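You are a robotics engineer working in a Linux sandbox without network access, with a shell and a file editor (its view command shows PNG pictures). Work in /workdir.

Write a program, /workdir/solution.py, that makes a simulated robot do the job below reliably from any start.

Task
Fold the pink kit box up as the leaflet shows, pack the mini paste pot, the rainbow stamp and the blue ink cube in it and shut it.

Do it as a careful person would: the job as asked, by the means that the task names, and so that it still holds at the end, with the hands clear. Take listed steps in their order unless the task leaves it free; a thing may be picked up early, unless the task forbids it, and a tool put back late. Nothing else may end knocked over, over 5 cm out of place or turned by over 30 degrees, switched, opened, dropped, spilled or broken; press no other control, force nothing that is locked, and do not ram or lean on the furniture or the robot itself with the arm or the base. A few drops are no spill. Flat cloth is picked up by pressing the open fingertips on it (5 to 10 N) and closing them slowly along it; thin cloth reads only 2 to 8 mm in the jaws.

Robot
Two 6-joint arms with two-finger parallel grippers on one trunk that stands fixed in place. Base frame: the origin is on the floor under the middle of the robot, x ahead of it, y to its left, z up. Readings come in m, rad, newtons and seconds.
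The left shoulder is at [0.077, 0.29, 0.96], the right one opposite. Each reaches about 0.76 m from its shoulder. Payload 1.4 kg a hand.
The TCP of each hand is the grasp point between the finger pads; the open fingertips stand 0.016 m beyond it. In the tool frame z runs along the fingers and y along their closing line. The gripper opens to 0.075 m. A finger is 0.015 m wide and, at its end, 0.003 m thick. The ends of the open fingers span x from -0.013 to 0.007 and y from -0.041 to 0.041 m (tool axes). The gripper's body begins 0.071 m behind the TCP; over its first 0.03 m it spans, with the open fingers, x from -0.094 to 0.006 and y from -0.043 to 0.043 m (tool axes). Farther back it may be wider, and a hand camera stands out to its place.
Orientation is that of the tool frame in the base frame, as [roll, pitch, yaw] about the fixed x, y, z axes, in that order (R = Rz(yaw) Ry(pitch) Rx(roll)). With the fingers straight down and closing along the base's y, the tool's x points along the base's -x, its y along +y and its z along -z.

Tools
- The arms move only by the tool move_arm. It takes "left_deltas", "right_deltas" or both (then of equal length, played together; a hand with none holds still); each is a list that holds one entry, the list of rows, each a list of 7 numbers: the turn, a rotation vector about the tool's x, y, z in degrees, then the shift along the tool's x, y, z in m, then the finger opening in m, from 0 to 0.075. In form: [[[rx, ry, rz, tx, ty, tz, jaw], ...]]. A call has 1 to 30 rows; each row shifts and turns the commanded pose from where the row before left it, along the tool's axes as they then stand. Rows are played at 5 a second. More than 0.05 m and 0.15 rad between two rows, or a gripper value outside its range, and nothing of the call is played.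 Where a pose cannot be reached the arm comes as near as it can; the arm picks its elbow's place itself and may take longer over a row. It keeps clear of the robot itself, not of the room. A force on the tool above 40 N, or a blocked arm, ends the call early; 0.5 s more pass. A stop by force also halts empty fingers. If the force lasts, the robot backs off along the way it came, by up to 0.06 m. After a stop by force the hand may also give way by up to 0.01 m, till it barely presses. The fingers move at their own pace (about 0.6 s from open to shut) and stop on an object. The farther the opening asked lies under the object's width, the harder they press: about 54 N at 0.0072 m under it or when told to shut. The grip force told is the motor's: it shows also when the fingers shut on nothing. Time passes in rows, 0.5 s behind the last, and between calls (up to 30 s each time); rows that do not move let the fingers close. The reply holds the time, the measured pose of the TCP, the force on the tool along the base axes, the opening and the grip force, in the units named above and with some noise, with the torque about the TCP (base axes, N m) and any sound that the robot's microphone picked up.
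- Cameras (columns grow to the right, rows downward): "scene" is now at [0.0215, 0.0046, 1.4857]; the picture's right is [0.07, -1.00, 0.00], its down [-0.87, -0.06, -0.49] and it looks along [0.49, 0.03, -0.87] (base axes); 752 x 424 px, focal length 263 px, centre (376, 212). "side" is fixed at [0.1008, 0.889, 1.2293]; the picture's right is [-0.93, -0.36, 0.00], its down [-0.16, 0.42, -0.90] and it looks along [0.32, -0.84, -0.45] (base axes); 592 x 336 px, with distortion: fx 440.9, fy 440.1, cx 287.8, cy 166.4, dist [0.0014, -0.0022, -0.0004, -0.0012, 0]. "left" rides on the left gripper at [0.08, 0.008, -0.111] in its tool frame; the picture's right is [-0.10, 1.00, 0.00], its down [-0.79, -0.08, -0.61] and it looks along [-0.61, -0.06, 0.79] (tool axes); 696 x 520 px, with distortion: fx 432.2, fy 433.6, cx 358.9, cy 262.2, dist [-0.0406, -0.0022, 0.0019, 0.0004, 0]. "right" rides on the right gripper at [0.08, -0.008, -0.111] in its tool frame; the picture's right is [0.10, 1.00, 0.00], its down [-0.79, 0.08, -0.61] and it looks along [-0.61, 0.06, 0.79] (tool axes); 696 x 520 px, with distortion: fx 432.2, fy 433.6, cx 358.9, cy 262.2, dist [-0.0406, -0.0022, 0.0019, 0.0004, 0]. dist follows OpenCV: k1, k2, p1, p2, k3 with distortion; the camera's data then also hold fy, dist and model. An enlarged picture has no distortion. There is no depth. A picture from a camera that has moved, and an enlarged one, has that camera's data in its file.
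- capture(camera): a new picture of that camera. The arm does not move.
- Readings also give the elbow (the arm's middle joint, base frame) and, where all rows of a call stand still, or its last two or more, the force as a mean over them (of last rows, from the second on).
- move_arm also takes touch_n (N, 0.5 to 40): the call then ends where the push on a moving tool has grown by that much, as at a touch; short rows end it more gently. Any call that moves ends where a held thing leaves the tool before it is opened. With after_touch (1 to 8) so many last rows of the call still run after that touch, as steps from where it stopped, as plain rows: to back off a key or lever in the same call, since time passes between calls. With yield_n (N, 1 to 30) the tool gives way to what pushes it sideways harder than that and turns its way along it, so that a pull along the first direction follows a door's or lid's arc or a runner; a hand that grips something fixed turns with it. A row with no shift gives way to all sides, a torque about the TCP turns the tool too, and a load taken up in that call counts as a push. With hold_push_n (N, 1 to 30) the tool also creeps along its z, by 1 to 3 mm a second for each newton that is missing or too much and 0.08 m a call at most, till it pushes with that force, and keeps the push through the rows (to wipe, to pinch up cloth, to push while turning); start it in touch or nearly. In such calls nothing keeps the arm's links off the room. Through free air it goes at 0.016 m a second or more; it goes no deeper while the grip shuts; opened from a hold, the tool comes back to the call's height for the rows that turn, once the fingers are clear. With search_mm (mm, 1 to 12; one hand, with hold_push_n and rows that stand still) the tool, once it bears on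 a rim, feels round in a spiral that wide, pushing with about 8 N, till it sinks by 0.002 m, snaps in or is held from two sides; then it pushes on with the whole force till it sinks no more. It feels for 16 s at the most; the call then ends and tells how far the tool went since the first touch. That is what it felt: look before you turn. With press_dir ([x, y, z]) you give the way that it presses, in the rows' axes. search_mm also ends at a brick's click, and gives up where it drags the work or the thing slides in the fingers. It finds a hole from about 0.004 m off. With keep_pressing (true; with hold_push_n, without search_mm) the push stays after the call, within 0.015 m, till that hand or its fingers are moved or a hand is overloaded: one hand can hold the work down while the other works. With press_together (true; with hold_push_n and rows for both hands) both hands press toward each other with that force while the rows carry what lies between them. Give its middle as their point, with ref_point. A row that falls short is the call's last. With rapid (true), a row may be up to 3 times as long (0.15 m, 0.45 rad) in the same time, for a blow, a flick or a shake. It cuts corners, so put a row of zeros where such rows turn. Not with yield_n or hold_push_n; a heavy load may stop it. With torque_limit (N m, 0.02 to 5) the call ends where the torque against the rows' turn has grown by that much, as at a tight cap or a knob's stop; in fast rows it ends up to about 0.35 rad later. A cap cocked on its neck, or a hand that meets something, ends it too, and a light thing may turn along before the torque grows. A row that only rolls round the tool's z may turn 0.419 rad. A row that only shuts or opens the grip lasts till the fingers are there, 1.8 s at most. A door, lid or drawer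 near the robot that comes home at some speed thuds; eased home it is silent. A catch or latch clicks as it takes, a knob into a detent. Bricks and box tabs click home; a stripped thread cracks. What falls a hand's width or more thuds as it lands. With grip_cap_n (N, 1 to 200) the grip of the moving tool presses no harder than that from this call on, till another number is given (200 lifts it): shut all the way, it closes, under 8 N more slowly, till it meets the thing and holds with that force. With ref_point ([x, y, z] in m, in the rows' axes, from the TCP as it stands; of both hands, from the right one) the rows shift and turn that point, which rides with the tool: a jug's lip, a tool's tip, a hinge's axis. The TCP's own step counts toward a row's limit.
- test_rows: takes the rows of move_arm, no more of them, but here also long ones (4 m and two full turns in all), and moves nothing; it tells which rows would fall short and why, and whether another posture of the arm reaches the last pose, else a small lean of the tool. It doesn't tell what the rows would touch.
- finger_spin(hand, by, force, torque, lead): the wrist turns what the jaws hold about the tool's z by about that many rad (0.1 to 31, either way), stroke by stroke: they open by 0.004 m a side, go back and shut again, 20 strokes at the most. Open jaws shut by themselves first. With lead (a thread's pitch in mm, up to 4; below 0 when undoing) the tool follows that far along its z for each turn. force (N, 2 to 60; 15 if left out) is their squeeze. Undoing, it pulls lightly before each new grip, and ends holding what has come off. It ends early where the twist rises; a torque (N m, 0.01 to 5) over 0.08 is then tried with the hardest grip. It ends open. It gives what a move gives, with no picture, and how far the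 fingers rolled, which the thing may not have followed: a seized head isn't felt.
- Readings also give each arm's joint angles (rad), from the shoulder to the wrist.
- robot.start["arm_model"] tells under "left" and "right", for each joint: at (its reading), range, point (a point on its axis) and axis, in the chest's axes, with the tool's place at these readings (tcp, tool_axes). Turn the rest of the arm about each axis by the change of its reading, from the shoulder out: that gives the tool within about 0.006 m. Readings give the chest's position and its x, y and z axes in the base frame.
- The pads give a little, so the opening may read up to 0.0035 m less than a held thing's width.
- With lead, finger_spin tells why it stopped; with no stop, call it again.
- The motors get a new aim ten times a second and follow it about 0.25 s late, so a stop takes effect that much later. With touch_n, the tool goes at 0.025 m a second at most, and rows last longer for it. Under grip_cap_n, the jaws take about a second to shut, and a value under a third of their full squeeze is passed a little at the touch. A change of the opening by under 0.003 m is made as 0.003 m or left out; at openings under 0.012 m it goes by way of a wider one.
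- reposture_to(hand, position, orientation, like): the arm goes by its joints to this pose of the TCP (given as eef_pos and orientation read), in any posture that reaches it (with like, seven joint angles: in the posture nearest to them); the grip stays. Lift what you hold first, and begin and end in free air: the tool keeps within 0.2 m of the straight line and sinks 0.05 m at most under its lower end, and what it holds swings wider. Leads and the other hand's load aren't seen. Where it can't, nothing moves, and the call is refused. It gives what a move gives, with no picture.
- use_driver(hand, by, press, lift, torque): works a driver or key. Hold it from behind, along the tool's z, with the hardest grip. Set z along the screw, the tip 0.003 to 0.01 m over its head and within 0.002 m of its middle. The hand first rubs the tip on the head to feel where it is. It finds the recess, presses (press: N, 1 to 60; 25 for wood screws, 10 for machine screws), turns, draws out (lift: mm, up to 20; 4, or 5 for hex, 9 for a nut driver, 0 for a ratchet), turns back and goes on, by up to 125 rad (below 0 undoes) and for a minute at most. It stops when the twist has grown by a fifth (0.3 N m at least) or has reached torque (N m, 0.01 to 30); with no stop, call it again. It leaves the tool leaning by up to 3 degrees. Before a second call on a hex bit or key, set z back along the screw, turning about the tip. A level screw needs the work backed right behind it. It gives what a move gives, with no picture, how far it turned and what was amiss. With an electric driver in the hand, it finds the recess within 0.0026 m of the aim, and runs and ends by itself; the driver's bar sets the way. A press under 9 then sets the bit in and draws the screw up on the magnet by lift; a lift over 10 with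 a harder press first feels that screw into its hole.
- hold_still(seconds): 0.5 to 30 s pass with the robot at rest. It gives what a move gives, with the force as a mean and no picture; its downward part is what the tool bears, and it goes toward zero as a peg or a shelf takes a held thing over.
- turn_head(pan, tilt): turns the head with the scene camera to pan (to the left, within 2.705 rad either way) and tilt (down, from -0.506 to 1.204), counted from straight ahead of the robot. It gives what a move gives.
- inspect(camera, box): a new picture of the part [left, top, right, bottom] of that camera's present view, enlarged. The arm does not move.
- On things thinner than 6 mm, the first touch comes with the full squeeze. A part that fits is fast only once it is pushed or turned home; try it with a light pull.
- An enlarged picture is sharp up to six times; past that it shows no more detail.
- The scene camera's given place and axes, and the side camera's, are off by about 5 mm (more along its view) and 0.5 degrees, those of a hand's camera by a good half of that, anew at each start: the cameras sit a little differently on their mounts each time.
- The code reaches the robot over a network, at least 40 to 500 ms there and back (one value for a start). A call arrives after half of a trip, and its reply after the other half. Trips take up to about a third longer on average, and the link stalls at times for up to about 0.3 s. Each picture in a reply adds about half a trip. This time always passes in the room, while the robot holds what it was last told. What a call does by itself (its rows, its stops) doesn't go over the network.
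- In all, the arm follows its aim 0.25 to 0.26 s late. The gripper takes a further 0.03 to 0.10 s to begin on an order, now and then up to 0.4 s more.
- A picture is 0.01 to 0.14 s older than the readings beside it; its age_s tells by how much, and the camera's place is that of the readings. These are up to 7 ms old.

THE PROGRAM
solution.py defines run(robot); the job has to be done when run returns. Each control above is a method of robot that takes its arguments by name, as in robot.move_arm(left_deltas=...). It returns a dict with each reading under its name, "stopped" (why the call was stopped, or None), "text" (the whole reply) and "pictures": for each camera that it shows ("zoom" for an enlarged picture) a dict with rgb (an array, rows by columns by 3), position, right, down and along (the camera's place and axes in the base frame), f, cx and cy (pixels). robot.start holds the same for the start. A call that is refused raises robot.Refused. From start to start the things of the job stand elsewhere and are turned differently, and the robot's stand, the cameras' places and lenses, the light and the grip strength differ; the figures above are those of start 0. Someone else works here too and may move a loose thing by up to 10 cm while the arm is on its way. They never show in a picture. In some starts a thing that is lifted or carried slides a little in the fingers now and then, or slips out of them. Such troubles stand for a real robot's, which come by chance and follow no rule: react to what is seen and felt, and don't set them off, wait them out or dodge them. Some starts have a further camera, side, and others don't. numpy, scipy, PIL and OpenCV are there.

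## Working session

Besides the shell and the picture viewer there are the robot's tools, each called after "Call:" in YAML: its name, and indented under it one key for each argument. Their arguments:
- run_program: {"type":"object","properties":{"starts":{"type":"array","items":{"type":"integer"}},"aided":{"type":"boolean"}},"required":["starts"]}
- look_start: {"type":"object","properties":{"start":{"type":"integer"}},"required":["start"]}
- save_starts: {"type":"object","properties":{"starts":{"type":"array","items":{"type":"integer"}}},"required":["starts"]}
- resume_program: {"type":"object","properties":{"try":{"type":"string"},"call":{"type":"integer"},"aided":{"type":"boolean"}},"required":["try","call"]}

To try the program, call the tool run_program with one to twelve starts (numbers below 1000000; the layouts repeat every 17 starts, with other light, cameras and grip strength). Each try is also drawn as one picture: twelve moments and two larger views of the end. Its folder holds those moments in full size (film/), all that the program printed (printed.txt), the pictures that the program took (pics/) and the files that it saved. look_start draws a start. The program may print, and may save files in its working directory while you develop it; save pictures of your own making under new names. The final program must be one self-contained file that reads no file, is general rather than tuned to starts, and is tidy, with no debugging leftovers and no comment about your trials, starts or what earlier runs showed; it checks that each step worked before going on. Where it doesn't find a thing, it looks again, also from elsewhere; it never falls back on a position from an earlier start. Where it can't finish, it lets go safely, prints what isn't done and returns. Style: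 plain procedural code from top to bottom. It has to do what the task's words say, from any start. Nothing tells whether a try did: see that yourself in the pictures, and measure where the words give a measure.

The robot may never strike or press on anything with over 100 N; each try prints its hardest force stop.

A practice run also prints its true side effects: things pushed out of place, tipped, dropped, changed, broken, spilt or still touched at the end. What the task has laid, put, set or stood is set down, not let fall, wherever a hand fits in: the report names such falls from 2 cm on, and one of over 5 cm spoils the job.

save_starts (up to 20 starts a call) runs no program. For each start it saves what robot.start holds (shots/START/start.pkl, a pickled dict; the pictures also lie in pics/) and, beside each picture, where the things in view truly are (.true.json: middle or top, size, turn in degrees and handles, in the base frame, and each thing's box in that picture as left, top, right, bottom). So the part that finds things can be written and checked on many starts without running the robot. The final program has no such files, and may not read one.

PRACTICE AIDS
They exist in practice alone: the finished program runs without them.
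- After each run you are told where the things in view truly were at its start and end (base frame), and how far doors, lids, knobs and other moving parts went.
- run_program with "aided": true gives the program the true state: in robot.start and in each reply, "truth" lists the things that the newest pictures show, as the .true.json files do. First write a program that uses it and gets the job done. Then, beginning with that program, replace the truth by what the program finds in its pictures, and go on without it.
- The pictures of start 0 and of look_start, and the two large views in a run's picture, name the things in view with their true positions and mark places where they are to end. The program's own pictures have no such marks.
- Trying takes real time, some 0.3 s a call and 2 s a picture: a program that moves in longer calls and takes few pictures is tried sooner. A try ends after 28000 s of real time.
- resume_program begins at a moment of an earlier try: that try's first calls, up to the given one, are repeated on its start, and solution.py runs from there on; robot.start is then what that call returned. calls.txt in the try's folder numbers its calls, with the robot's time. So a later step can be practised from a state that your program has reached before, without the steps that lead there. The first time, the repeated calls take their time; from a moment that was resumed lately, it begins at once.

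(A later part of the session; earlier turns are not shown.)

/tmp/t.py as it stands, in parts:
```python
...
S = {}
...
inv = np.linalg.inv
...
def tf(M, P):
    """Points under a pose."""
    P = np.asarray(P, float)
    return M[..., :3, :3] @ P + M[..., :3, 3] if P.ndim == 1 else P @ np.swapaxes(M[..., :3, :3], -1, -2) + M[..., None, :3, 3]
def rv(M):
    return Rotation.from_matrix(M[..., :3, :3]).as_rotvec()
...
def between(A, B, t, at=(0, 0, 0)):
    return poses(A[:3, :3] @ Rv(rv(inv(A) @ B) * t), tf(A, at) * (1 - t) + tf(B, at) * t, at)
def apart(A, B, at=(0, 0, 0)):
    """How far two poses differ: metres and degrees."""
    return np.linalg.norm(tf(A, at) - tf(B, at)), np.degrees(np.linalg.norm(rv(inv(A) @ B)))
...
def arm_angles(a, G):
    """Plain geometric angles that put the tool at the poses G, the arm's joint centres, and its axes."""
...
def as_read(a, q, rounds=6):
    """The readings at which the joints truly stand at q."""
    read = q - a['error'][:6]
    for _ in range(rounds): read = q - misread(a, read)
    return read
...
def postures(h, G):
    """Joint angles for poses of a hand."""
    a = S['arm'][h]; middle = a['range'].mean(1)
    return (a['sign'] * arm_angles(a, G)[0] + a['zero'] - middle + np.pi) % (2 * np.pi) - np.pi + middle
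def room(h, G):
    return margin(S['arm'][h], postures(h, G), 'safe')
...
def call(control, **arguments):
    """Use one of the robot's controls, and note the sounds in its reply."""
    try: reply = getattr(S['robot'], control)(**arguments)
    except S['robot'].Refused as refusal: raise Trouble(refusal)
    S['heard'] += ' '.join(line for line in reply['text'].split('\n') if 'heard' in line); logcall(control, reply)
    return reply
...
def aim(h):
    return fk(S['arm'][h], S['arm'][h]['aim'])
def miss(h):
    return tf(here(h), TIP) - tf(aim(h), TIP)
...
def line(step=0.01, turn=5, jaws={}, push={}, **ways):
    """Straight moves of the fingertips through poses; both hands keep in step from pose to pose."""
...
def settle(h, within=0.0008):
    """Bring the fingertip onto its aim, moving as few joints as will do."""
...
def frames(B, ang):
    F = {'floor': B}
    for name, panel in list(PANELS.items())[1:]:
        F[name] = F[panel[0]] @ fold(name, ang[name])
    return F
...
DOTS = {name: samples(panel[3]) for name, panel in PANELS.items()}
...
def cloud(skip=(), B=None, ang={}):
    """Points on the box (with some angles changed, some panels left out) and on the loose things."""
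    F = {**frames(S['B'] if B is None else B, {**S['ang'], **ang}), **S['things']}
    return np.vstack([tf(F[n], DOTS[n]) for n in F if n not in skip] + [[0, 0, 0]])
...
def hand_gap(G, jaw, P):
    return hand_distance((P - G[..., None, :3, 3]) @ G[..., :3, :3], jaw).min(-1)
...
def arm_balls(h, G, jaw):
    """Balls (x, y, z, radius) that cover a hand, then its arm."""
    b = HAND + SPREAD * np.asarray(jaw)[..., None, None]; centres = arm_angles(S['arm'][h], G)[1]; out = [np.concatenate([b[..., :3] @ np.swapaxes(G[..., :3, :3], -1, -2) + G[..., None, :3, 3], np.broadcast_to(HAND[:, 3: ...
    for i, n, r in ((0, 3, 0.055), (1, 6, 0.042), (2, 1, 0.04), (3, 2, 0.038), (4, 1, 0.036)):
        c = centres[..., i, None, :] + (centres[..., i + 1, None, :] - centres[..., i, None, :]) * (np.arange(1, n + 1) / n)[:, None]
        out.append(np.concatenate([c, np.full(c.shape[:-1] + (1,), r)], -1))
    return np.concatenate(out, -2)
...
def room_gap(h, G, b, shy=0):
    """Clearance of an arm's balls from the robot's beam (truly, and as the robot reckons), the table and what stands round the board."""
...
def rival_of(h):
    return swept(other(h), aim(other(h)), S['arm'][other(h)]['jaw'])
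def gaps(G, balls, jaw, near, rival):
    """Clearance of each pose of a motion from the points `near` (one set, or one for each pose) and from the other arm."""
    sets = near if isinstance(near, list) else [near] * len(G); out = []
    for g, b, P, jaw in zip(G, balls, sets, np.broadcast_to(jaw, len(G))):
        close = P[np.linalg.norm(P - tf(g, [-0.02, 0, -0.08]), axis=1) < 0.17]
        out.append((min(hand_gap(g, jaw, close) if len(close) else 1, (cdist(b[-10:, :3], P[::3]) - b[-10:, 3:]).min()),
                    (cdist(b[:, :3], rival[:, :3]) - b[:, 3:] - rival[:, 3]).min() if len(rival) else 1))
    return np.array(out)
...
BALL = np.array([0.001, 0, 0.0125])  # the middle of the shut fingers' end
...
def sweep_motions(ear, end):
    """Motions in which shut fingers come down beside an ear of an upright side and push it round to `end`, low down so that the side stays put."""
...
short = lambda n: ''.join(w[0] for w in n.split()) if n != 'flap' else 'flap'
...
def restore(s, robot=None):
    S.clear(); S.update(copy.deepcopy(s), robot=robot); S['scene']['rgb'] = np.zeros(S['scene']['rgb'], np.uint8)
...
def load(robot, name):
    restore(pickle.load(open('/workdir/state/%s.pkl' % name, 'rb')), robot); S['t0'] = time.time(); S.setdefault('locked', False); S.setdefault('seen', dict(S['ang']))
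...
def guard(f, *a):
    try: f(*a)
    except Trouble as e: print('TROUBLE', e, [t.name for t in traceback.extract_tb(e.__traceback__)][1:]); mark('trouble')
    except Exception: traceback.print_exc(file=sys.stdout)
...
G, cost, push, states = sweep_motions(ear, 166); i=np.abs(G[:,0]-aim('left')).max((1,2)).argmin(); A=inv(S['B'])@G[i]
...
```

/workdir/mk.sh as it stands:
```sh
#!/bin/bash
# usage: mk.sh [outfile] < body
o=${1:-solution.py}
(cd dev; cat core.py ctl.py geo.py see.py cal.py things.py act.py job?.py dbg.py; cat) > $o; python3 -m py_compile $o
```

```bash
cd /workdir; cat rp.sh; cat dev/replay.txt; cat dev/all.txt; ls data | sed 's/_[0-9]*.pkl//' | sort | uniq -c | tr '\n' ' '; du -sh data state runs; df -h /workdir | tail -1; free -m
```

```text
#!/bin/bash
# rp.sh 'f5_*' [v]  |  rp.sh f5_0408 0.7 (draws /tmp/a.png)
cd /workdir; t=/tmp/rp$$.py; ./mk.sh $t < dev/replay.txt; OMP_NUM_THREADS=1 python3 $t "$@"; rm $t
import glob, cam
def open_dump(f):
    d = pickle.load(open(f, 'rb')); restore(d['prior']); pics = list(d['pics'])
    for p in pics: p['rgb'] = cv2.imdecode(p['png'], 1)
    globals()['call'] = lambda control, camera, **k: dict(pictures={camera if control == 'capture' else 'zoom': pics.pop(0)})
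    return d
def draw(v, B, ang):
    im=np.ascontiguousarray(np.clip(v['rgb'],0,255).astype(np.uint8)[:,:,::-1]); h,w=im.shape[:2]; im[...,0][cv2.copyMakeBorder(v['free'],0,9,0,9,0)[:h,:w]<.5]=110
    uv,n,shown,g,_=edges(v,frames(inv(v['M'])@B,ang),HINGES,np.arange(-1,1.1,.5))
    for p,s,q in zip(uv,shown,g.max(1)):
        if s: cv2.circle(im,tuple(np.round(p*16).astype(int)),20,(0,255,0) if q>.45 else (0,0,255),-1,cv2.LINE_AA,4)
    for n, M in S['things'].items():
        for p in pixels(v, tf(inv(v['M'])@M, np.c_[rim(n), np.full(len(rim(n)), SIZES[n][2])])): cv2.circle(im,tuple(np.round(p).astype(int)),2,(0,255,255),-1)
    return im
fb = fit_box
def fit_box(views): S['views'] = views; fb(views)
if __name__ == '__main__':
    files = sorted(f for pat in sys.argv[1].split(',') for f in glob.glob('/workdir/data/%s.pkl' % pat)); last = {}; nbad = 0; t0 = time.time()
    for f in files:
        d = open_dump(f)
        if 'seen' not in S:
            S['seen'] = {n: a for n, a in S['ang'].items() if abs(d['ang'].get(n, 0) - last.get(n, d['ang'].get(n, 0))) < 4}; last.update(d['ang']); S['locked'] = S.get('locked', False)
        seen = real_look(*d['hands']); text, bad = errors(d['ang'], d['M'], d['prior'], seen); nbad += bool(bad)
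        if bad or len(sys.argv) > 2: print(f.split('/')[-1][:-4], ''.join(h[0] for h in d['hands']), d['who'][-1], text, 'BAD' * bool(bad))
        if len(files) == 1: cam.montage([draw(v, S['B'], S['ang']) for v in S['views']], '/tmp/a.png', 2, float(sys.argv[2]))
    print(nbad, 'bad of', len(files), '%.1f s each' % ((time.time() - t0) / len(files)))
    if len(sys.argv) > 3:
        cam.montage([draw(v, S['B'], S['ang']) for v in S['views']] + [draw(v, d['M']['B'], {**S['ang'], **d['ang']}) for v in S['views']], '/tmp/a.png', len(S['views']), float(sys.argv[2]))
def mark(w): print('+',end='')
for s in eval(sys.argv[1]):
    fake(s); S['verbose']=len(sys.argv)>2; t=time.time(); print('--',s,end=' '); S['tries']=2
    try: rest('left'); rest('right'); do_job()
    except Trouble as e: print('TROUBLE',e)
    print('%.0fs'%(time.time()-t), S['rows'])
      3 cal       3 calm       9 d1      11 d10      56 d5      24 d6      14 e2      20 e5      18 e6       1 errs.pkl      49 f5      49 g0       2 g1      56 g10      54 g12      53 g15      37 g2       2 g6      57 g8       1 log_1.txt       1 log_10.txt       1 log_5.txt       1 log_6.txt       1 log_e1.txt       1 log_e2.txt       1 log_e5.txt       1 log_e6.txt       1 log_f5.txt       1 log_g0.txt       1 log_g1.txt       1 log_g10.txt       1 log_g12.txt       1 log_g15.txt       1 log_g2.txt       1 log_g6.txt       1 log_g8.txt 642M	data
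216M	state
1.8G	runs
/dev/vda        252G  4.2G   78G   6% /
               total        used        free      shared  buff/cache   available
Mem:            3984         343        3206          13         662        3640
Swap:              0           0           0
```

```bash
cd /workdir && grep -n "" data/log_g2.txt | sed -n '/refold/,$p' | cut -c1-170 | head -50; for f in data/log_g*.txt; do echo $f; grep "^OK roll" $f | cut -c1-200; done
```

```text
48:prefold right side right left side 2.456 68
49:LOOK 139 l H B 5/0.2>1/0.0 
50:  raised 143 -19 -8 -5 g1.0 
51:  down 150 1 2 0 g1.0 
52:bend 114
53:  bent 151 2 1 0 g1.0 
54:LOOK 160 lr  B 2/0.3>1/0.1 
55:OK start the sides 160 ls=65 rs=23 rlw=2 349s
56:== fold the right side
57:side right side 140 4.662 left 42
58:LOOK 164 l  B 1/0.0>1/0.1 rlw 2>5(1) 
59:  over 175 1 3 7 g39.8 
60:  captured 177 0 0 0 g2.7 
61:bend 144
62:  bent 178 -2 -1 0 g1.0 
63:LOOK 187 lr  B 4/0.0>1/0.0 
64:OK fold the right side 187 ls=64 rs=84 rlw=2 398s
65:== fold the left side
66:side left side 140 0.571 left 0
67:LOOK 192 l  B 1/0.1>0/0.1 rs 84>85(81) 
68:  over 196 0 -1 0 g29.6 
69:  captured 197 0 0 0 g1.0 
70:bend 144
71:  bent 198 -2 -1 -1 g1.0 
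72:LOOK 207 lr  B 1/0.6>1/0.1 
73:OK fold the left side 207 ls=78 rs=84 rlw=2 440s
74:== fold the right front ear
75:sweep right front ear right 3.732 1.0
76:LOOK 213 r  B 1/0.1>1/0.1 rs 84>84(81) 
77:  end 219 5 6 3 g0.0 
78:  borne 220 -3 1 0 g0.0 
79:LOOK 230 lr  B 1/0.2>1/0.2 
80:OK fold the right front ear 230 ls=79 rs=80 rfe=82 rlw=2 484s
81:== fold the right back ear
82:sweep right back ear left 3.475 1.309
83:LOOK 237 l  B 1/0.2>1/0.3 rs 80>80(76) stamp 13 BAD
84:  end 244 9 0 3 g0.0 
85:  borne 245 0 1 1 g0.0 
86:LOOK 256 lr  B 1/0.3>1/0.1 
87:OK fold the right back ear 256 ls=78 rs=80 rfe=81 rbe=83 rlw=3 526s
88:== fold the left front ear
89:sweep left front ear right 3.736 0.821
90:LOOK 261 r  B 0/0.1>1/0.1 rs 80>79(76) stamp 11 BAD
91:  end 269 -10 -1 -5 g0.0 
92:  borne 273 2 6 -2 g0.0 
93:LOOK 283 lr  B 2/0.0>0/0.0 
94:OK fold the left front ear 283 ls=82 lfe=84 rs=79 rfe=81 rbe=83 rlw=3 571s
95:== fold the left back ear
96:sweep left back ear left 5.87 1.978
97:LOOK 289 l  B 1/0.0>1/0.1 lfe 84>79(84) stamp 14 BAD
data/log_g0.txt
OK roll the front wall 383 fw=90 wt=90 iw=90 ls=90 lfe=90 lbe=88 rs=90 rfe=90 rbe=83 rlw=2 731s
data/log_g1.txt
data/log_g10.txt
OK roll the front wall 402 fw=90 wt=90 iw=90 ls=90 lfe=90 lbe=88 rs=90 rfe=90 rbe=85 rlw=2 755s
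data/log_g12.txt
OK roll the front wall 433 fw=90 wt=90 iw=90 ls=90 lfe=90 lbe=84 rs=90 rfe=90 rbe=87 rlw=3 821s
data/log_g15.txt
OK roll the front wall 360 fw=90 wt=90 iw=90 ls=90 lfe=90 lbe=87 rs=90 rfe=90 rbe=86 rlw=25 761s
data/log_g2.txt
OK roll the front wall 398 fw=90 wt=90 iw=90 ls=90 lfe=90 lbe=87 rs=90 rfe=90 rbe=81 rlw=2 757s
data/log_g6.txt
data/log_g8.txt
OK roll the front wall 448 fw=90 wt=90 iw=90 ls=90 lfe=90 lbe=89 llw=11 rs=90 rfe=90 rbe=90 853s
```

```bash
cd /workdir && sed -n '/^OK roll/,$p' data/log_g2.txt | cut -c1-170 | head -60; echo; for f in 0 10 12 15 8; do echo "-- $f"; sed -n '/^OK roll/,/right lid wing$/p' data/log_g$f.txt | cut -c1-150; done
```

```text
OK roll the front wall 398 fw=90 wt=90 iw=90 ls=90 lfe=90 lbe=87 rs=90 rfe=90 rbe=81 rlw=2 757s
== refold the right back ear
hold front wall right 0.12
LOOK 402 r  B 3/0.6>1/0.3 stamp 9 BAD
  held 412 0 0 0 g5.4 
sweep right back ear left 1.282 1.215
LOOK 417 l H B 2/0.2>2/0.2 
  end 425 28 -23 45 g0.0 
  borne 429 2 -27 23 g0.0 
LOOK 437 lr H B 2/0.3>2/0.4 rbe 93>87(78) cube 9 BAD
== refold the right back ear
sweep right back ear left 1.32 1.253
LOOK 442 l H B 2/0.3>2/0.7 cube 4 
  end 450 25 -26 40 g0.0 
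  borne 454 1 -25 18 g0.0 
LOOK 462 lr H B 3/0.1>3/0.5 rbe 93>87(76) cube 8 BAD
== refold the right back ear
sweep right back ear left 1.368 1.297
LOOK 467 l H B 3/0.4>3/0.5 cube 4 
  end 475 27 -24 42 g0.0 
  borne 479 1 -25 19 g0.0 
LOOK 487 lr H B 2/0.1>1/0.2 rbe 93>87(72) cube 8 BAD
== refold the right back ear
sweep right back ear left 1.452 1.379
LOOK 492 l H B 1/0.1>2/0.2 rbe 72>75(72) 
  end 500 29 -23 43 g0.0 
  borne 504 24 -27 40 g0.0 
LOOK 512 lr H B 1/0.1>1/0.2 rbe 93>86(70) cube 8 BAD
TROUBLE could not refold the right back ear ['<lambda>', 'do_job', 'ensure']
OK trouble 512 fw=90 wt=90 iw=90 ls=90 lfe=90 lbe=88 rs=90 rfe=90 rbe=70 rlw=3 1018s

-- 0
OK roll the front wall 383 fw=90 wt=90 iw=90 ls=90 lfe=90 lbe=88 rs=90 rfe=90 rbe=83 rlw=2 731s
== refold the right back ear
hold front wall right 0.12
LOOK 387 r  B 2/0.2>1/0.1 
  held 393 0 0 0 g5.7 
sweep right back ear left 1.421 1.217
LOOK 398 l H B 1/0.4>1/0.1 
  end 402 3 1 2 g0.0 
  borne 403 0 2 0 g0.0 
LOOK 411 lr H B 1/0.2>1/0.1 
OK refold the right back ear 411 fw=90 wt=90 iw=90 ls=90 lfe=90 lbe=88 rs=90 rfe=90 rbe=99 rlw=3 783s
== fold the right lid wing
-- 10
OK roll the front wall 402 fw=90 wt=90 iw=90 ls=90 lfe=90 lbe=88 rs=90 rfe=90 rbe=85 rlw=2 755s
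== refold the right back ear
hold front wall right 0.25
LOOK 406 r  B 1/0.2>1/0.1 
  held 413 0 0 0 g5.6 
sweep right back ear left 1.469 1.164
LOOK 418 l H B 1/0.1>2/0.3 
  end 420 4 -1 4 g0.0 
  borne 421 0 -1 1 g0.0 
LOOK 429 lr H B 1/0.0>1/0.2 
OK refold the right back ear 429 fw=90 wt=90 iw=90 ls=90 lfe=90 lbe=88 rs=90 rfe=90 rbe=99 rlw=4 806s
== fold the right lid wing
-- 12
OK roll the front wall 433 fw=90 wt=90 iw=90 ls=90 lfe=90 lbe=84 rs=90 rfe=90 rbe=87 rlw=3 821s
== refold the left back ear
hold front wall right 0.25
LOOK 437 r  B 1/0.1>1/0.1 
  held 441 0 0 0 g5.7 
sweep left back ear left 0.542 0.405
LOOK 447 l H B 2/0.1>2/0.1 
  end 451 -4 -1 -1 g0.0 
  borne 452 -2 1 -2 g0.0 
LOOK 461 lr H B 1/0.1>1/0.1 lbe 93>96(99) 
OK refold the left back ear 461 fw=90 wt=90 iw=90 ls=90 lfe=90 lbe=96 rs=90 rfe=90 rbe=86 rlw=4 889s
== fold the right lid wing
-- 15
OK roll the front wall 360 fw=90 wt=90 iw=90 ls=90 lfe=90 lbe=87 rs=90 rfe=90 rbe=86 rlw=25 761s
== refold the right back ear
hold front wall right 0.12
LOOK 364 r  B 1/0.2>1/0.1 
  held 375 0 0 0 g5.6 
sweep right back ear left 1.493 1.203
LOOK 380 l H B 1/0.1>1/0.1 rlw 22>12(23) stamp 25 BAD
  end 384 4 -1 2 g0.0 
  borne 385 1 -2 -1 g0.0 
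LOOK 393 lr H B 1/0.4>1/0.4 stamp 23 BAD
OK refold the right back ear 393 fw=90 wt=90 iw=90 ls=90 lfe=90 lbe=86 rs=90 rfe=90 rbe=100 rlw=27 824s
== refold the left back ear
sweep left back ear left 0.437 0.4
LOOK 399 l H B 2/0.3>1/0.2 
  end 401 -2 -2 -1 g0.0 
  borne 402 -2 1 -3 g0.0 
LOOK 411 lr H B 1/0.4>1/0.4 stamp 25 BAD
OK refold the left back ear 411 fw=90 wt=90 iw=90 ls=90 lfe=90 lbe=100 rs=90 rfe=90 rbe=99 rlw=26 893s
== fold the right lid wing
-- 8
OK roll the front wall 448 fw=90 wt=90 iw=90 ls=90 lfe=90 lbe=89 llw=11 rs=90 rfe=90 rbe=90 853s
== fold the right lid wing
```

```bash
cd /workdir && ls runs | tail -9; grep -n -E "^ *(41[6-9]|42[0-6])\b" runs/058_start19/calls.txt | cut -c1-220; cat > /tmp/b.txt <<'E'
if __name__ == '__main__':
  for f in ['g2_0417','g0_0398','g10_0418','g15_0380']:
    d = pickle.load(open('/workdir/data/%s.pkl' % f, 'rb')); restore(d['prior']); S['fake']=1
    ear='right back ear'; G, cost, push, states = sweep_motions(ear, 166); A=aim('left'); i=np.argmin([sum(np.array(apart(A,g))*[100,1]) for g in G[:,0]])
    L=inv(S['B'])@G[i]; print(f, S['B'][:2,3], np.degrees(rv(S['B'])[2]), 'ear',S['ang'][ear], d['ang'].get(ear), 'z',L[1,:3,2],'x',L[1,:3,0],'tip',tf(L[1],BALL), tf(L[-1],BALL))
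    for t in np.linspace(0,1,6):
        g=between(G[i,0],G[i,1],t); F=frames(S['B'],S['ang']); print('  ',sorted([(round(1e3*float(hand_gap(g,0,tf(F[n],DOTS[n]))),1),short(n)) for n in F])[:3])
    q=postures('left',G[i]); print(np.degrees(q[[0,1,-1]]).round(), room('left',G[i]).round(2))
E
./mk.sh /tmp/t.py < /tmp/b.txt; OMP_NUM_THREADS=1 python3 /tmp/t.py
```

```text
057_start5
058_start17
058_start18
058_start19
058_start23
058_start25
058_start27
058_start29
058_start32
416:416 809.1 s inspect
417:417 809.4 s capture
418:418 812.2 s move_arm
419:419 813.2 s move_arm
420:420 814.1 s move_arm
421:421 815.0 s move_arm
422:422 815.9 s move_arm
423:423 816.7 s move_arm
424:424 817.6 s move_arm
425:425 820.5 s move_arm
426:426 821.6 s move_arm
g2_0417 [0.4034 0.0073] 24.37004822314839 ear 80.59116081141181 81.2 z [ 0.1391 -0.6276 -0.766 ] x [ 0.8327  0.4928 -0.2525] tip [0.044  0.1098 0.016 ] [0.0662 0.0436 0.016 ]
   [(53.3, 'rbe'), (58.2, 'l'), (60.8, 'bw')]
   [(41.4, 'rbe'), (48.3, 'l'), (49.3, 'bw')]
   [(31.8, 'rbe'), (38.6, 'l'), (38.7, 'bw')]
   [(22.9, 'rbe'), (29.7, 'l'), (29.8, 'bw')]
   [(16.3, 'rbe'), (19.1, 'bw'), (24.8, 'l')]
   [(10.4, 'rbe'), (10.5, 'bw'), (23.2, 'f')]
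[[ 21.   7. 153. -16.  70. -92.]
 [ 26.  26. 146. -30.  73. -88.]
 [ 30.  34. 130. -22.  75. -85.]] [0.37 0.48 0.51 0.54 0.57 0.59 0.59 0.6  0.6  0.59 0.59 0.58]
g0_0398 [0.3907 0.0376] 25.90060764262345 ear 81.02330710505203 82.0 z [ 0.1827 -0.5276 -0.8296] x [ 0.8425  0.519  -0.1445] tip [0.0446 0.1146 0.016 ] [0.0662 0.0436 0.016 ]
   [(52.9, 'rbe'), (63.0, 'l'), (65.0, 'bw')]
   [(41.4, 'rbe'), (52.2, 'l'), (53.1, 'bw')]
   [(31.2, 'rbe'), (41.7, 'l'), (41.9, 'bw')]
   [(23.9, 'rbe'), (31.3, 'l'), (31.4, 'bw')]
   [(18.2, 'rbe'), (20.9, 'bw'), (23.6, 'l')]
   [(10.5, 'bw'), (12.9, 'rbe'), (21.1, 'l')]
[[ 22.   1. 155.  -8.  77. -94.]
 [ 25.  22. 150. -25.  79. -92.]
 [ 30.  30. 133. -17.  82. -87.]] [0.33 0.41 0.44 0.48 0.51 0.54 0.55 0.56 0.56 0.55 0.54 0.54]
g10_0418 [0.3829 0.0504] 25.29587501260781 ear 84.60400545688067 83.2 z [ 0.1883 -0.5256 -0.8296] x [ 0.837   0.5278 -0.1445] tip [0.0425 0.1105 0.016 ] [0.0662 0.0436 0.016 ]
   [(52.5, 'rbe'), (63.0, 'l'), (64.2, 'bw')]
   [(41.1, 'rbe'), (52.4, 'l'), (52.5, 'bw')]
   [(30.9, 'rbe'), (41.6, 'bw'), (41.8, 'l')]
   [(23.7, 'rbe'), (32.1, 'l'), (32.3, 'bw')]
   [(16.9, 'rbe'), (20.5, 'bw'), (25.6, 'l')]
   [(11.3, 'bw'), (12.0, 'rbe'), (23.5, 'f')]
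[[ 21.  -2. 157.  -7.  77. -96.]
 [ 24.  20. 153. -25.  79. -92.]
 [ 29.  28. 136. -18.  81. -88.]] [0.31 0.37 0.4  0.43 0.44 0.45 0.45 0.46 0.45 0.45 0.44 0.43]
g15_0380 [0.3855 0.0468] 23.77211834712711 ear 83.92898707982692 84.4 z [ 0.2022 -0.5205 -0.8296] x [ 0.8226  0.5499 -0.1445] tip [0.043  0.1122 0.016 ] [0.0662 0.0436 0.016 ]
   [(52.8, 'rbe'), (63.2, 'l'), (64.5, 'bw')]
   [(41.3, 'rbe'), (52.3, 'l'), (52.7, 'bw')]
   [(31.1, 'rbe'), (41.6, 'bw'), (41.8, 'l')]
   [(23.8, 'rbe'), (31.8, 'l'), (32.0, 'bw')]
   [(17.9, 'rbe'), (20.6, 'bw'), (24.6, 'l')]
   [(11.0, 'bw'), (13.0, 'rbe'), (22.5, 'l')]
[[ 21.  -0. 156.  -7.  77. -96.]
 [ 24.  21. 151. -25.  78. -93.]
 [ 29.  29. 135. -17.  81. -88.]] [0.32 0.39 0.42 0.45 0.49 0.51 0.54 0.54 0.54 0.54 0.53 0.52]
```

```bash
cd /workdir && cat > /tmp/b.txt <<'E'
if __name__ == '__main__':
  for f in ['g2_0417','g0_0398','g10_0418','g15_0380']:
    d = pickle.load(open('/workdir/data/%s.pkl' % f, 'rb')); restore(d['prior']); S['fake']=1
    ear='right back ear'; G, cost, push, states = sweep_motions(ear, 166); A=aim('left'); i=np.argmin([sum(np.array(apart(A,g))*[100,1]) for g in G[:,0]])
    G=G[i,[0,1,-1]]; b=arm_balls('left',G,0); a=S['arm']['left']; print(f, 'room',room_gap('left',G,b), 'rival',gaps(G,b,0,cloud([ear]),rival_of('left')).T, np.degrees(a['error'][:6]).round(1))
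    print(arm_angles(a,G[1])[1].round(3).tolist(), np.degrees(as_read(a,postures('left',G))).round().tolist())
  print(np.degrees(a['range']).round().tolist())
E
./mk.sh /tmp/t.py < /tmp/b.txt; OMP_NUM_THREADS=1 python3 /tmp/t.py; ls runs/058_start19/pics | grep -E "^4[123]" | tr '\n' ' '; ls runs/058_start19/film
```

```text
g2_0417 room [0.0756 0.0258 0.0258] rival [[0.0582 0.0105 0.0093]
 [0.1758 0.1327 0.0659]] [ 0.1  0.5  0.5  0.7  0.1 -2.4]
[[0.078, 0.291, 0.96], [0.184, 0.24, 1.196], [0.264, 0.201, 0.961], [0.301, 0.183, 0.991], [0.34, 0.164, 0.931], [0.304, 0.182, 0.901]] [[21.0, 6.0, 154.0, -16.0, 70.0, -89.0], [26.0, 26.0, 147.0, -30.0, 72.0, -85.0], [30.0, 33.0, 131.0, -23.0, 75.0, -82.0]]
g0_0398 room [0.0734 0.0275 0.0275] rival [[0.063  0.0105 0.0092]
 [0.1662 0.1251 0.0537]] [ 0.1  0.  -0.1  1.5  0.1 -0.7]
[[0.078, 0.291, 0.96], [0.168, 0.249, 1.205], [0.25, 0.21, 0.97], [0.289, 0.192, 0.996], [0.325, 0.175, 0.934], [0.286, 0.193, 0.907]] [[22.0, -1.0, 156.0, -8.0, 77.0, -93.0], [26.0, 21.0, 152.0, -26.0, 79.0, -90.0], [31.0, 30.0, 134.0, -18.0, 82.0, -86.0]]
g10_0418 room [0.0732 0.0275 0.0275] rival [[0.063  0.0113 0.0092]
 [0.1617 0.1206 0.0531]] [-0.1  0.   0.1 -0.5 -2.2  6.1]
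[[0.078, 0.292, 0.96], [0.161, 0.255, 1.208], [0.244, 0.218, 0.972], [0.282, 0.2, 0.999], [0.318, 0.184, 0.936], [0.28, 0.201, 0.909]] [[23.0, -0.0, 156.0, -7.0, 80.0, -100.0], [26.0, 21.0, 152.0, -25.0, 81.0, -97.0], [30.0, 30.0, 135.0, -17.0, 84.0, -93.0]]
g15_0380 room [0.0732 0.0275 0.0275] rival [[0.0632 0.011  0.0091]
 [0.1613 0.1201 0.0513]] [-0.4 -0.1  0.4  1.7 -1.3  0. ]
[[0.078, 0.292, 0.96], [0.165, 0.253, 1.206], [0.249, 0.216, 0.971], [0.288, 0.199, 0.998], [0.324, 0.183, 0.935], [0.285, 0.2, 0.908]] [[22.0, -2.0, 157.0, -7.0, 78.0, -95.0], [25.0, 20.0, 153.0, -26.0, 80.0, -92.0], [31.0, 29.0, 136.0, -19.0, 82.0, -87.0]]
[[-148.0, 173.0], [-88.0, 118.0], [2.0, 175.0], [-88.0, 88.0], [2.0, 178.0], [-118.0, 118.0]]
424_scene.json 424_scene.png 433_scene.json 433_scene.png 00_0s.png
01_42s.png
02_71s.png
03_122s.png
04_183s.png
05_261s.png
06_319s.png
07_441s.png
08_615s.png
09_768s.png
10_854s.png
11_966s.png
```

```bash
cd /workdir && ls runs/058_start19/pics | tr '\n' ' ' | cut -c1-600; echo; ls runs/058_start19; sed -n '400,460p' runs/058_start19/calls.txt | awk '{printf "%s %s %s | ", $1,$2,$4}'; cat v.sh
```

```text
000_left.json 000_left.png 000_right.json 000_right.png 000_scene.json 000_scene.png 000_side.json 000_side.png 004_scene.json 004_scene.png 005_zoom.json 005_zoom.png 007_left.json 007_left.png 011_left.json 011_left.png 015_left.json 015_left.png 018_left.json 018_left.png 020_left.json 020_left.png 023_left.json 023_left.png 026_left.json 026_left.png 029_left.json 029_left.png 031_left.json 031_left.png 034_left.json 034_left.png 037_left.json 037_left.png 041_zoom.json 041_zoom.png 044_right.json 044_right.png 046_right.json 046_right.png 049_right.json 049_right.png 051_right.json 051_ri

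calls.txt
film
film.png
pics
printed.txt
solution.py
400 789.9 move_arm | 401 790.1 inspect | 402 790.4 capture | 403 792.2 move_arm | 404 793.0 move_arm | 405 793.9 move_arm | 406 794.8 move_arm | 407 795.7 move_arm | 408 796.5 move_arm | 409 797.4 move_arm | 410 799.2 move_arm | 411 800.1 move_arm | 412 801.2 move_arm | 413 802.1 move_arm | 414 803.5 move_arm | 415 809.0 move_arm | 416 809.1 inspect | 417 809.4 capture | 418 812.2 move_arm | 419 813.2 move_arm | 420 814.1 move_arm | 421 815.0 move_arm | 422 815.9 move_arm | 423 816.7 move_arm | 424 817.6 move_arm | 425 820.5 move_arm | 426 821.6 move_arm | 427 822.7 move_arm | 428 823.8 move_arm | 429 824.8 move_arm | 430 830.5 hold_still | 431 833.0 move_arm | 432 834.5 move_arm | 433 840.0 move_arm | 434 841.1 move_arm | 435 841.2 inspect | 436 841.5 capture | 437 841.8 capture | 438 843.7 move_arm | 439 845.1 move_arm | 440 850.5 move_arm | 441 850.6 inspect | 442 850.9 capture | 443 853.6 move_arm | 444 854.5 move_arm | 445 855.5 move_arm | 446 856.3 move_arm | 447 857.2 move_arm | 448 858.1 move_arm | 449 859.0 move_arm | 450 861.9 move_arm | 451 862.9 move_arm | 452 864.0 move_arm | 453 865.1 move_arm | 454 866.1 move_arm | 455 871.8 hold_still | 456 874.3 move_arm | 457 875.8 move_arm | 458 881.4 move_arm | 459 882.2 move_arm | 460 882.4 inspect | #!/bin/bash
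# v.sh run pattern cols scale [last n]
python3 - "$@" <<'P'
import sys,glob,re; sys.path.insert(0,'/workdir/dev')
import cam
a=sys.argv; run=sorted(glob.glob('/workdir/runs/'+a[1]+'*'))[-1]
fs=[f for f in sorted(glob.glob(run+'/pics/*.png')) if re.search(a[2],f.split('/')[-1]) and '/000_' not in f]
if len(a)>5: fs=eval('fs['+a[5]+']')
print(len(fs)); cam.montage(fs,'/tmp/a.png',int(a[3]),float(a[4]))
P
```

View /workdir/runs/058_start19/film/10_854s.png

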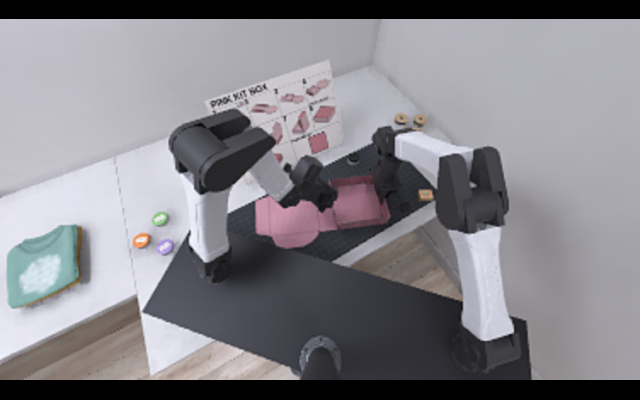

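```bash
cd /workdir && ./mk.sh <<'E'
def body():
    h='left'; a=S['arm'][h]; ear='right back ear'; G, cost, push, states = sweep_motions(ear, 166); A=aim('left'); i=np.argmin([sum(np.array(apart(A,g))*[100,1]) for g in G[:,0]]); G=G[i]
    pr=lambda t: print(t, (miss(h)*1e3).round(), np.degrees(a['q']-a['aim']).round(1), 'cmd', np.degrees(a['cmd']-a['aim']).round(1), S['r']['left_force'])
    pr('start')
    for t in (0.25,0.5,0.75,1):
        line(left=between(G[0],G[1],t)); pr(t)
    settle(h,0.0015); pr('settled')
    call('inspect',camera='scene',box=[280,150,440,240]); call('capture',camera='right'); call('capture',camera='left')
    try: call('capture',camera='side')
    except Trouble: pass
def run(robot):
    d = pickle.load(open('/workdir/data/g2_0417.pkl', 'rb')); restore(d['prior'], robot); guard(body)
E
```

```text
(no output)
```

Call:
resume_program:
  try: "058_start19"
  call: 415
  aided: true

```text
start 19: the program ran to its end; ended at 820 s after 14 calls; force stops 0; side effects: kit box front is still touched; kit box inner is still touched; picture: runs/059_start19/film.png
truly, at the start (base frame, m): pink kit box middle [0.35, 0.104, 0.739], turned 47.0 degrees; mini paste pot middle [0.586, 0.061, 0.752], turned -40.0 degrees; pink kit box inside top [0.349, 0.105, 0.74], turned 47.0 degrees; rainbow stamp middle [0.41, -0.118, 0.749], turned 60.0 degrees; blue ink cube middle [0.599, -0.055, 0.748], turned 25.0 degrees; pink kit box back wall middle [0.268, 0.179, 0.739], turned to -0.0 degrees (shut 90.0, open 0.0); black project board middle [0.345, 0.115, 0.734], turned -43.0 degrees; pink kit box left back ear middle [0.196, 0.1, 0.739], turned to 0.0 degrees (shut 90.0, open 0.0); pink kit box right back ear middle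 [0.341, 0.257, 0.739], turned to 0.0 degrees (shut 90.0, open 0.0); pink kit box left side middle [0.277, 0.025, 0.739], turned to -0.0 degrees (shut 90.0, open 0.0); pink kit box right side middle [0.422, 0.183, 0.739], turned to -0.0 degrees (shut 90.0, open 0.0); pink kit box left front ear middle [0.359, -0.05, 0.739], turned to -0.0 degrees (shut 90.0, open 0.0); pink kit box lid middle [0.19, 0.251, 0.739], turned to 0.0 degrees (shut 90.0, open 0.0); pink kit box front wall middle [0.431, 0.029, 0.739], turned to -0.0 degrees (shut 90.0, open 0.0); pink kit box left lid wing middle [0.12, 0.182, 0.739], turned to 0.0 degrees (shut 90.0, open 0.0); pink kit box right lid wing middle [0.253, 0.326, 0.739], turned to 0.0 degrees (shut 90.0, open 0.0)
truly, at the end (base frame, m): pink kit box middle [0.406, 0.008, 0.739], turned 25.0 degrees; mini paste pot middle [0.586, 0.061, 0.752], turned -40.0 degrees; pink kit box inside top [0.406, 0.009, 0.74], turned 25.0 degrees; rainbow stamp middle [0.503, -0.213, 0.749], turned 107.0 degrees; blue ink cube middle [0.599, -0.055, 0.748], turned 25.0 degrees; pink kit box inner wall middle [0.44, -0.065, 0.766], turned to 94.6 degrees (shut 90.0, open 0.0); pink kit box front wall middle [0.441, -0.069, 0.765], turned to 90.0 degrees (shut 90.0, open 0.0); pink kit box wall top middle [0.44, -0.067, 0.791], turned to 86.0 degrees (shut 90.0, open 0.0); pink kit box right back ear middle [0.419, 0.109, 0.765], turned to 81.6 degrees (shut 90.0, open 0.0); pink kit box left front ear middle [0.393, -0.089, 0.765], turned to 89.6 degrees (shut 90.0, open 0.0); pink kit box back wall middle [0.36, 0.108, 0.74], turned to 2.4 degrees (shut 90.0, open 0.0); black project board middle [0.345, 0.115, 0.734], turned -43.0 degrees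; pink kit box right front ear middle [0.488, -0.045, 0.765], turned to 89.6 degrees (shut 90.0, open 0.0); pink kit box left back ear middle [0.322, 0.061, 0.765], turned to 86.9 degrees (shut 90.0, open 0.0); pink kit box left side middle [0.332, -0.026, 0.765], turned to 89.1 degrees (shut 90.0, open 0.0); pink kit box lid middle [0.315, 0.206, 0.742], turned to -2.0 degrees (shut 90.0, open 0.0)
truly, parts that move: pink kit box back wall turns from 90 (shut) to 0 (open) degrees: -0 at the start, -0.3 to 20.3 on the way, 2.4 at the end; pink kit box left back ear turns from 90 (shut) to 0 (open) degrees: 0 at the start, -6.9 to 153.1 on the way, 86.9 at the end; pink kit box right back ear turns from 90 (shut) to 0 (open) degrees: 0 at the start, -7.6 to 158.5 on the way, 81.6 at the end; pink kit box left side turns from 90 (shut) to 0 (open) degrees: -0 at the start, -0 to 143.7 on the way, 89.1 at the end; pink kit box right side turns from 90 (shut) to 0 (open) degrees: -0 at the start, -0 to 144.2 on the way, 89.1 at the end; pink kit box left front ear turns from 90 (shut) to 0 (open) degrees: -0 at the start, -6.4 to 161.3 on the way, 89.6 at the end; pink kit box lid turns from 90 (shut) to 0 (open) degrees: 0 at the start, -2 to 0 on the way, -2 at the end; pink kit box front wall turns from 90 (shut) to 0 (open) degrees: -0 at the start, -0 to 90.8 on the way, 90 at the end
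start [ 15. -18.  25.] [ 1.6 -1.7  0.5 -6.7 -0.5  4.4] cmd [ 0.5  0.7  0.1 -0.7  0.6  0. ] [2.2, -0.9, -0.2]
0.25 [ 18. -18.  24.] [ 1.6 -1.3 -0.4 -5.8  0.1  3.6] cmd [ 0.4  1.1 -1.3 -0.3  0.7  0.5] [-1.0, 1.3, 1.4]
0.5 [ 18. -20.  25.] [ 1.7 -1.3 -0.5 -5.6  0.4  3.6] cmd [ 0.4  1.1 -1.2 -0.3  0.7  0.5] [-1.8, 1.5, -0.8]
0.75 [ 18. -21.  27.] [ 1.7 -1.8 -0.7 -4.9  0.   3.7] cmd [ 0.4  1.  -1.2 -0.3  0.7  0.5] [0.1, 0.1, 1.7]
1 [ 23. -25.  30.] [ 1.7 -1.8 -1.7 -4.2  0.   3.2] cmd [ 0.4  1.  -1.2 -0.3  0.7  0.5] [0.2, 1.1, 2.1]
settled [ 4. -4.  7.] [ 0.3 -1.3 -1.6  1.3  0.3 10.4] cmd [-1.   0.  -1.2  6.1  0.9  7.4] [1.2, 0.9, -2.1]
```

```bash
cd /workdir && ls runs/059_start19/pics | tr '\n' ' '; ./v.sh 059 'zoom|side|right' 2 0.9
```

```text
475_zoom.json 475_zoom.png 476_right.json 476_right.png 477_left.json 477_left.png 478_side.json 478_side.png 3
```

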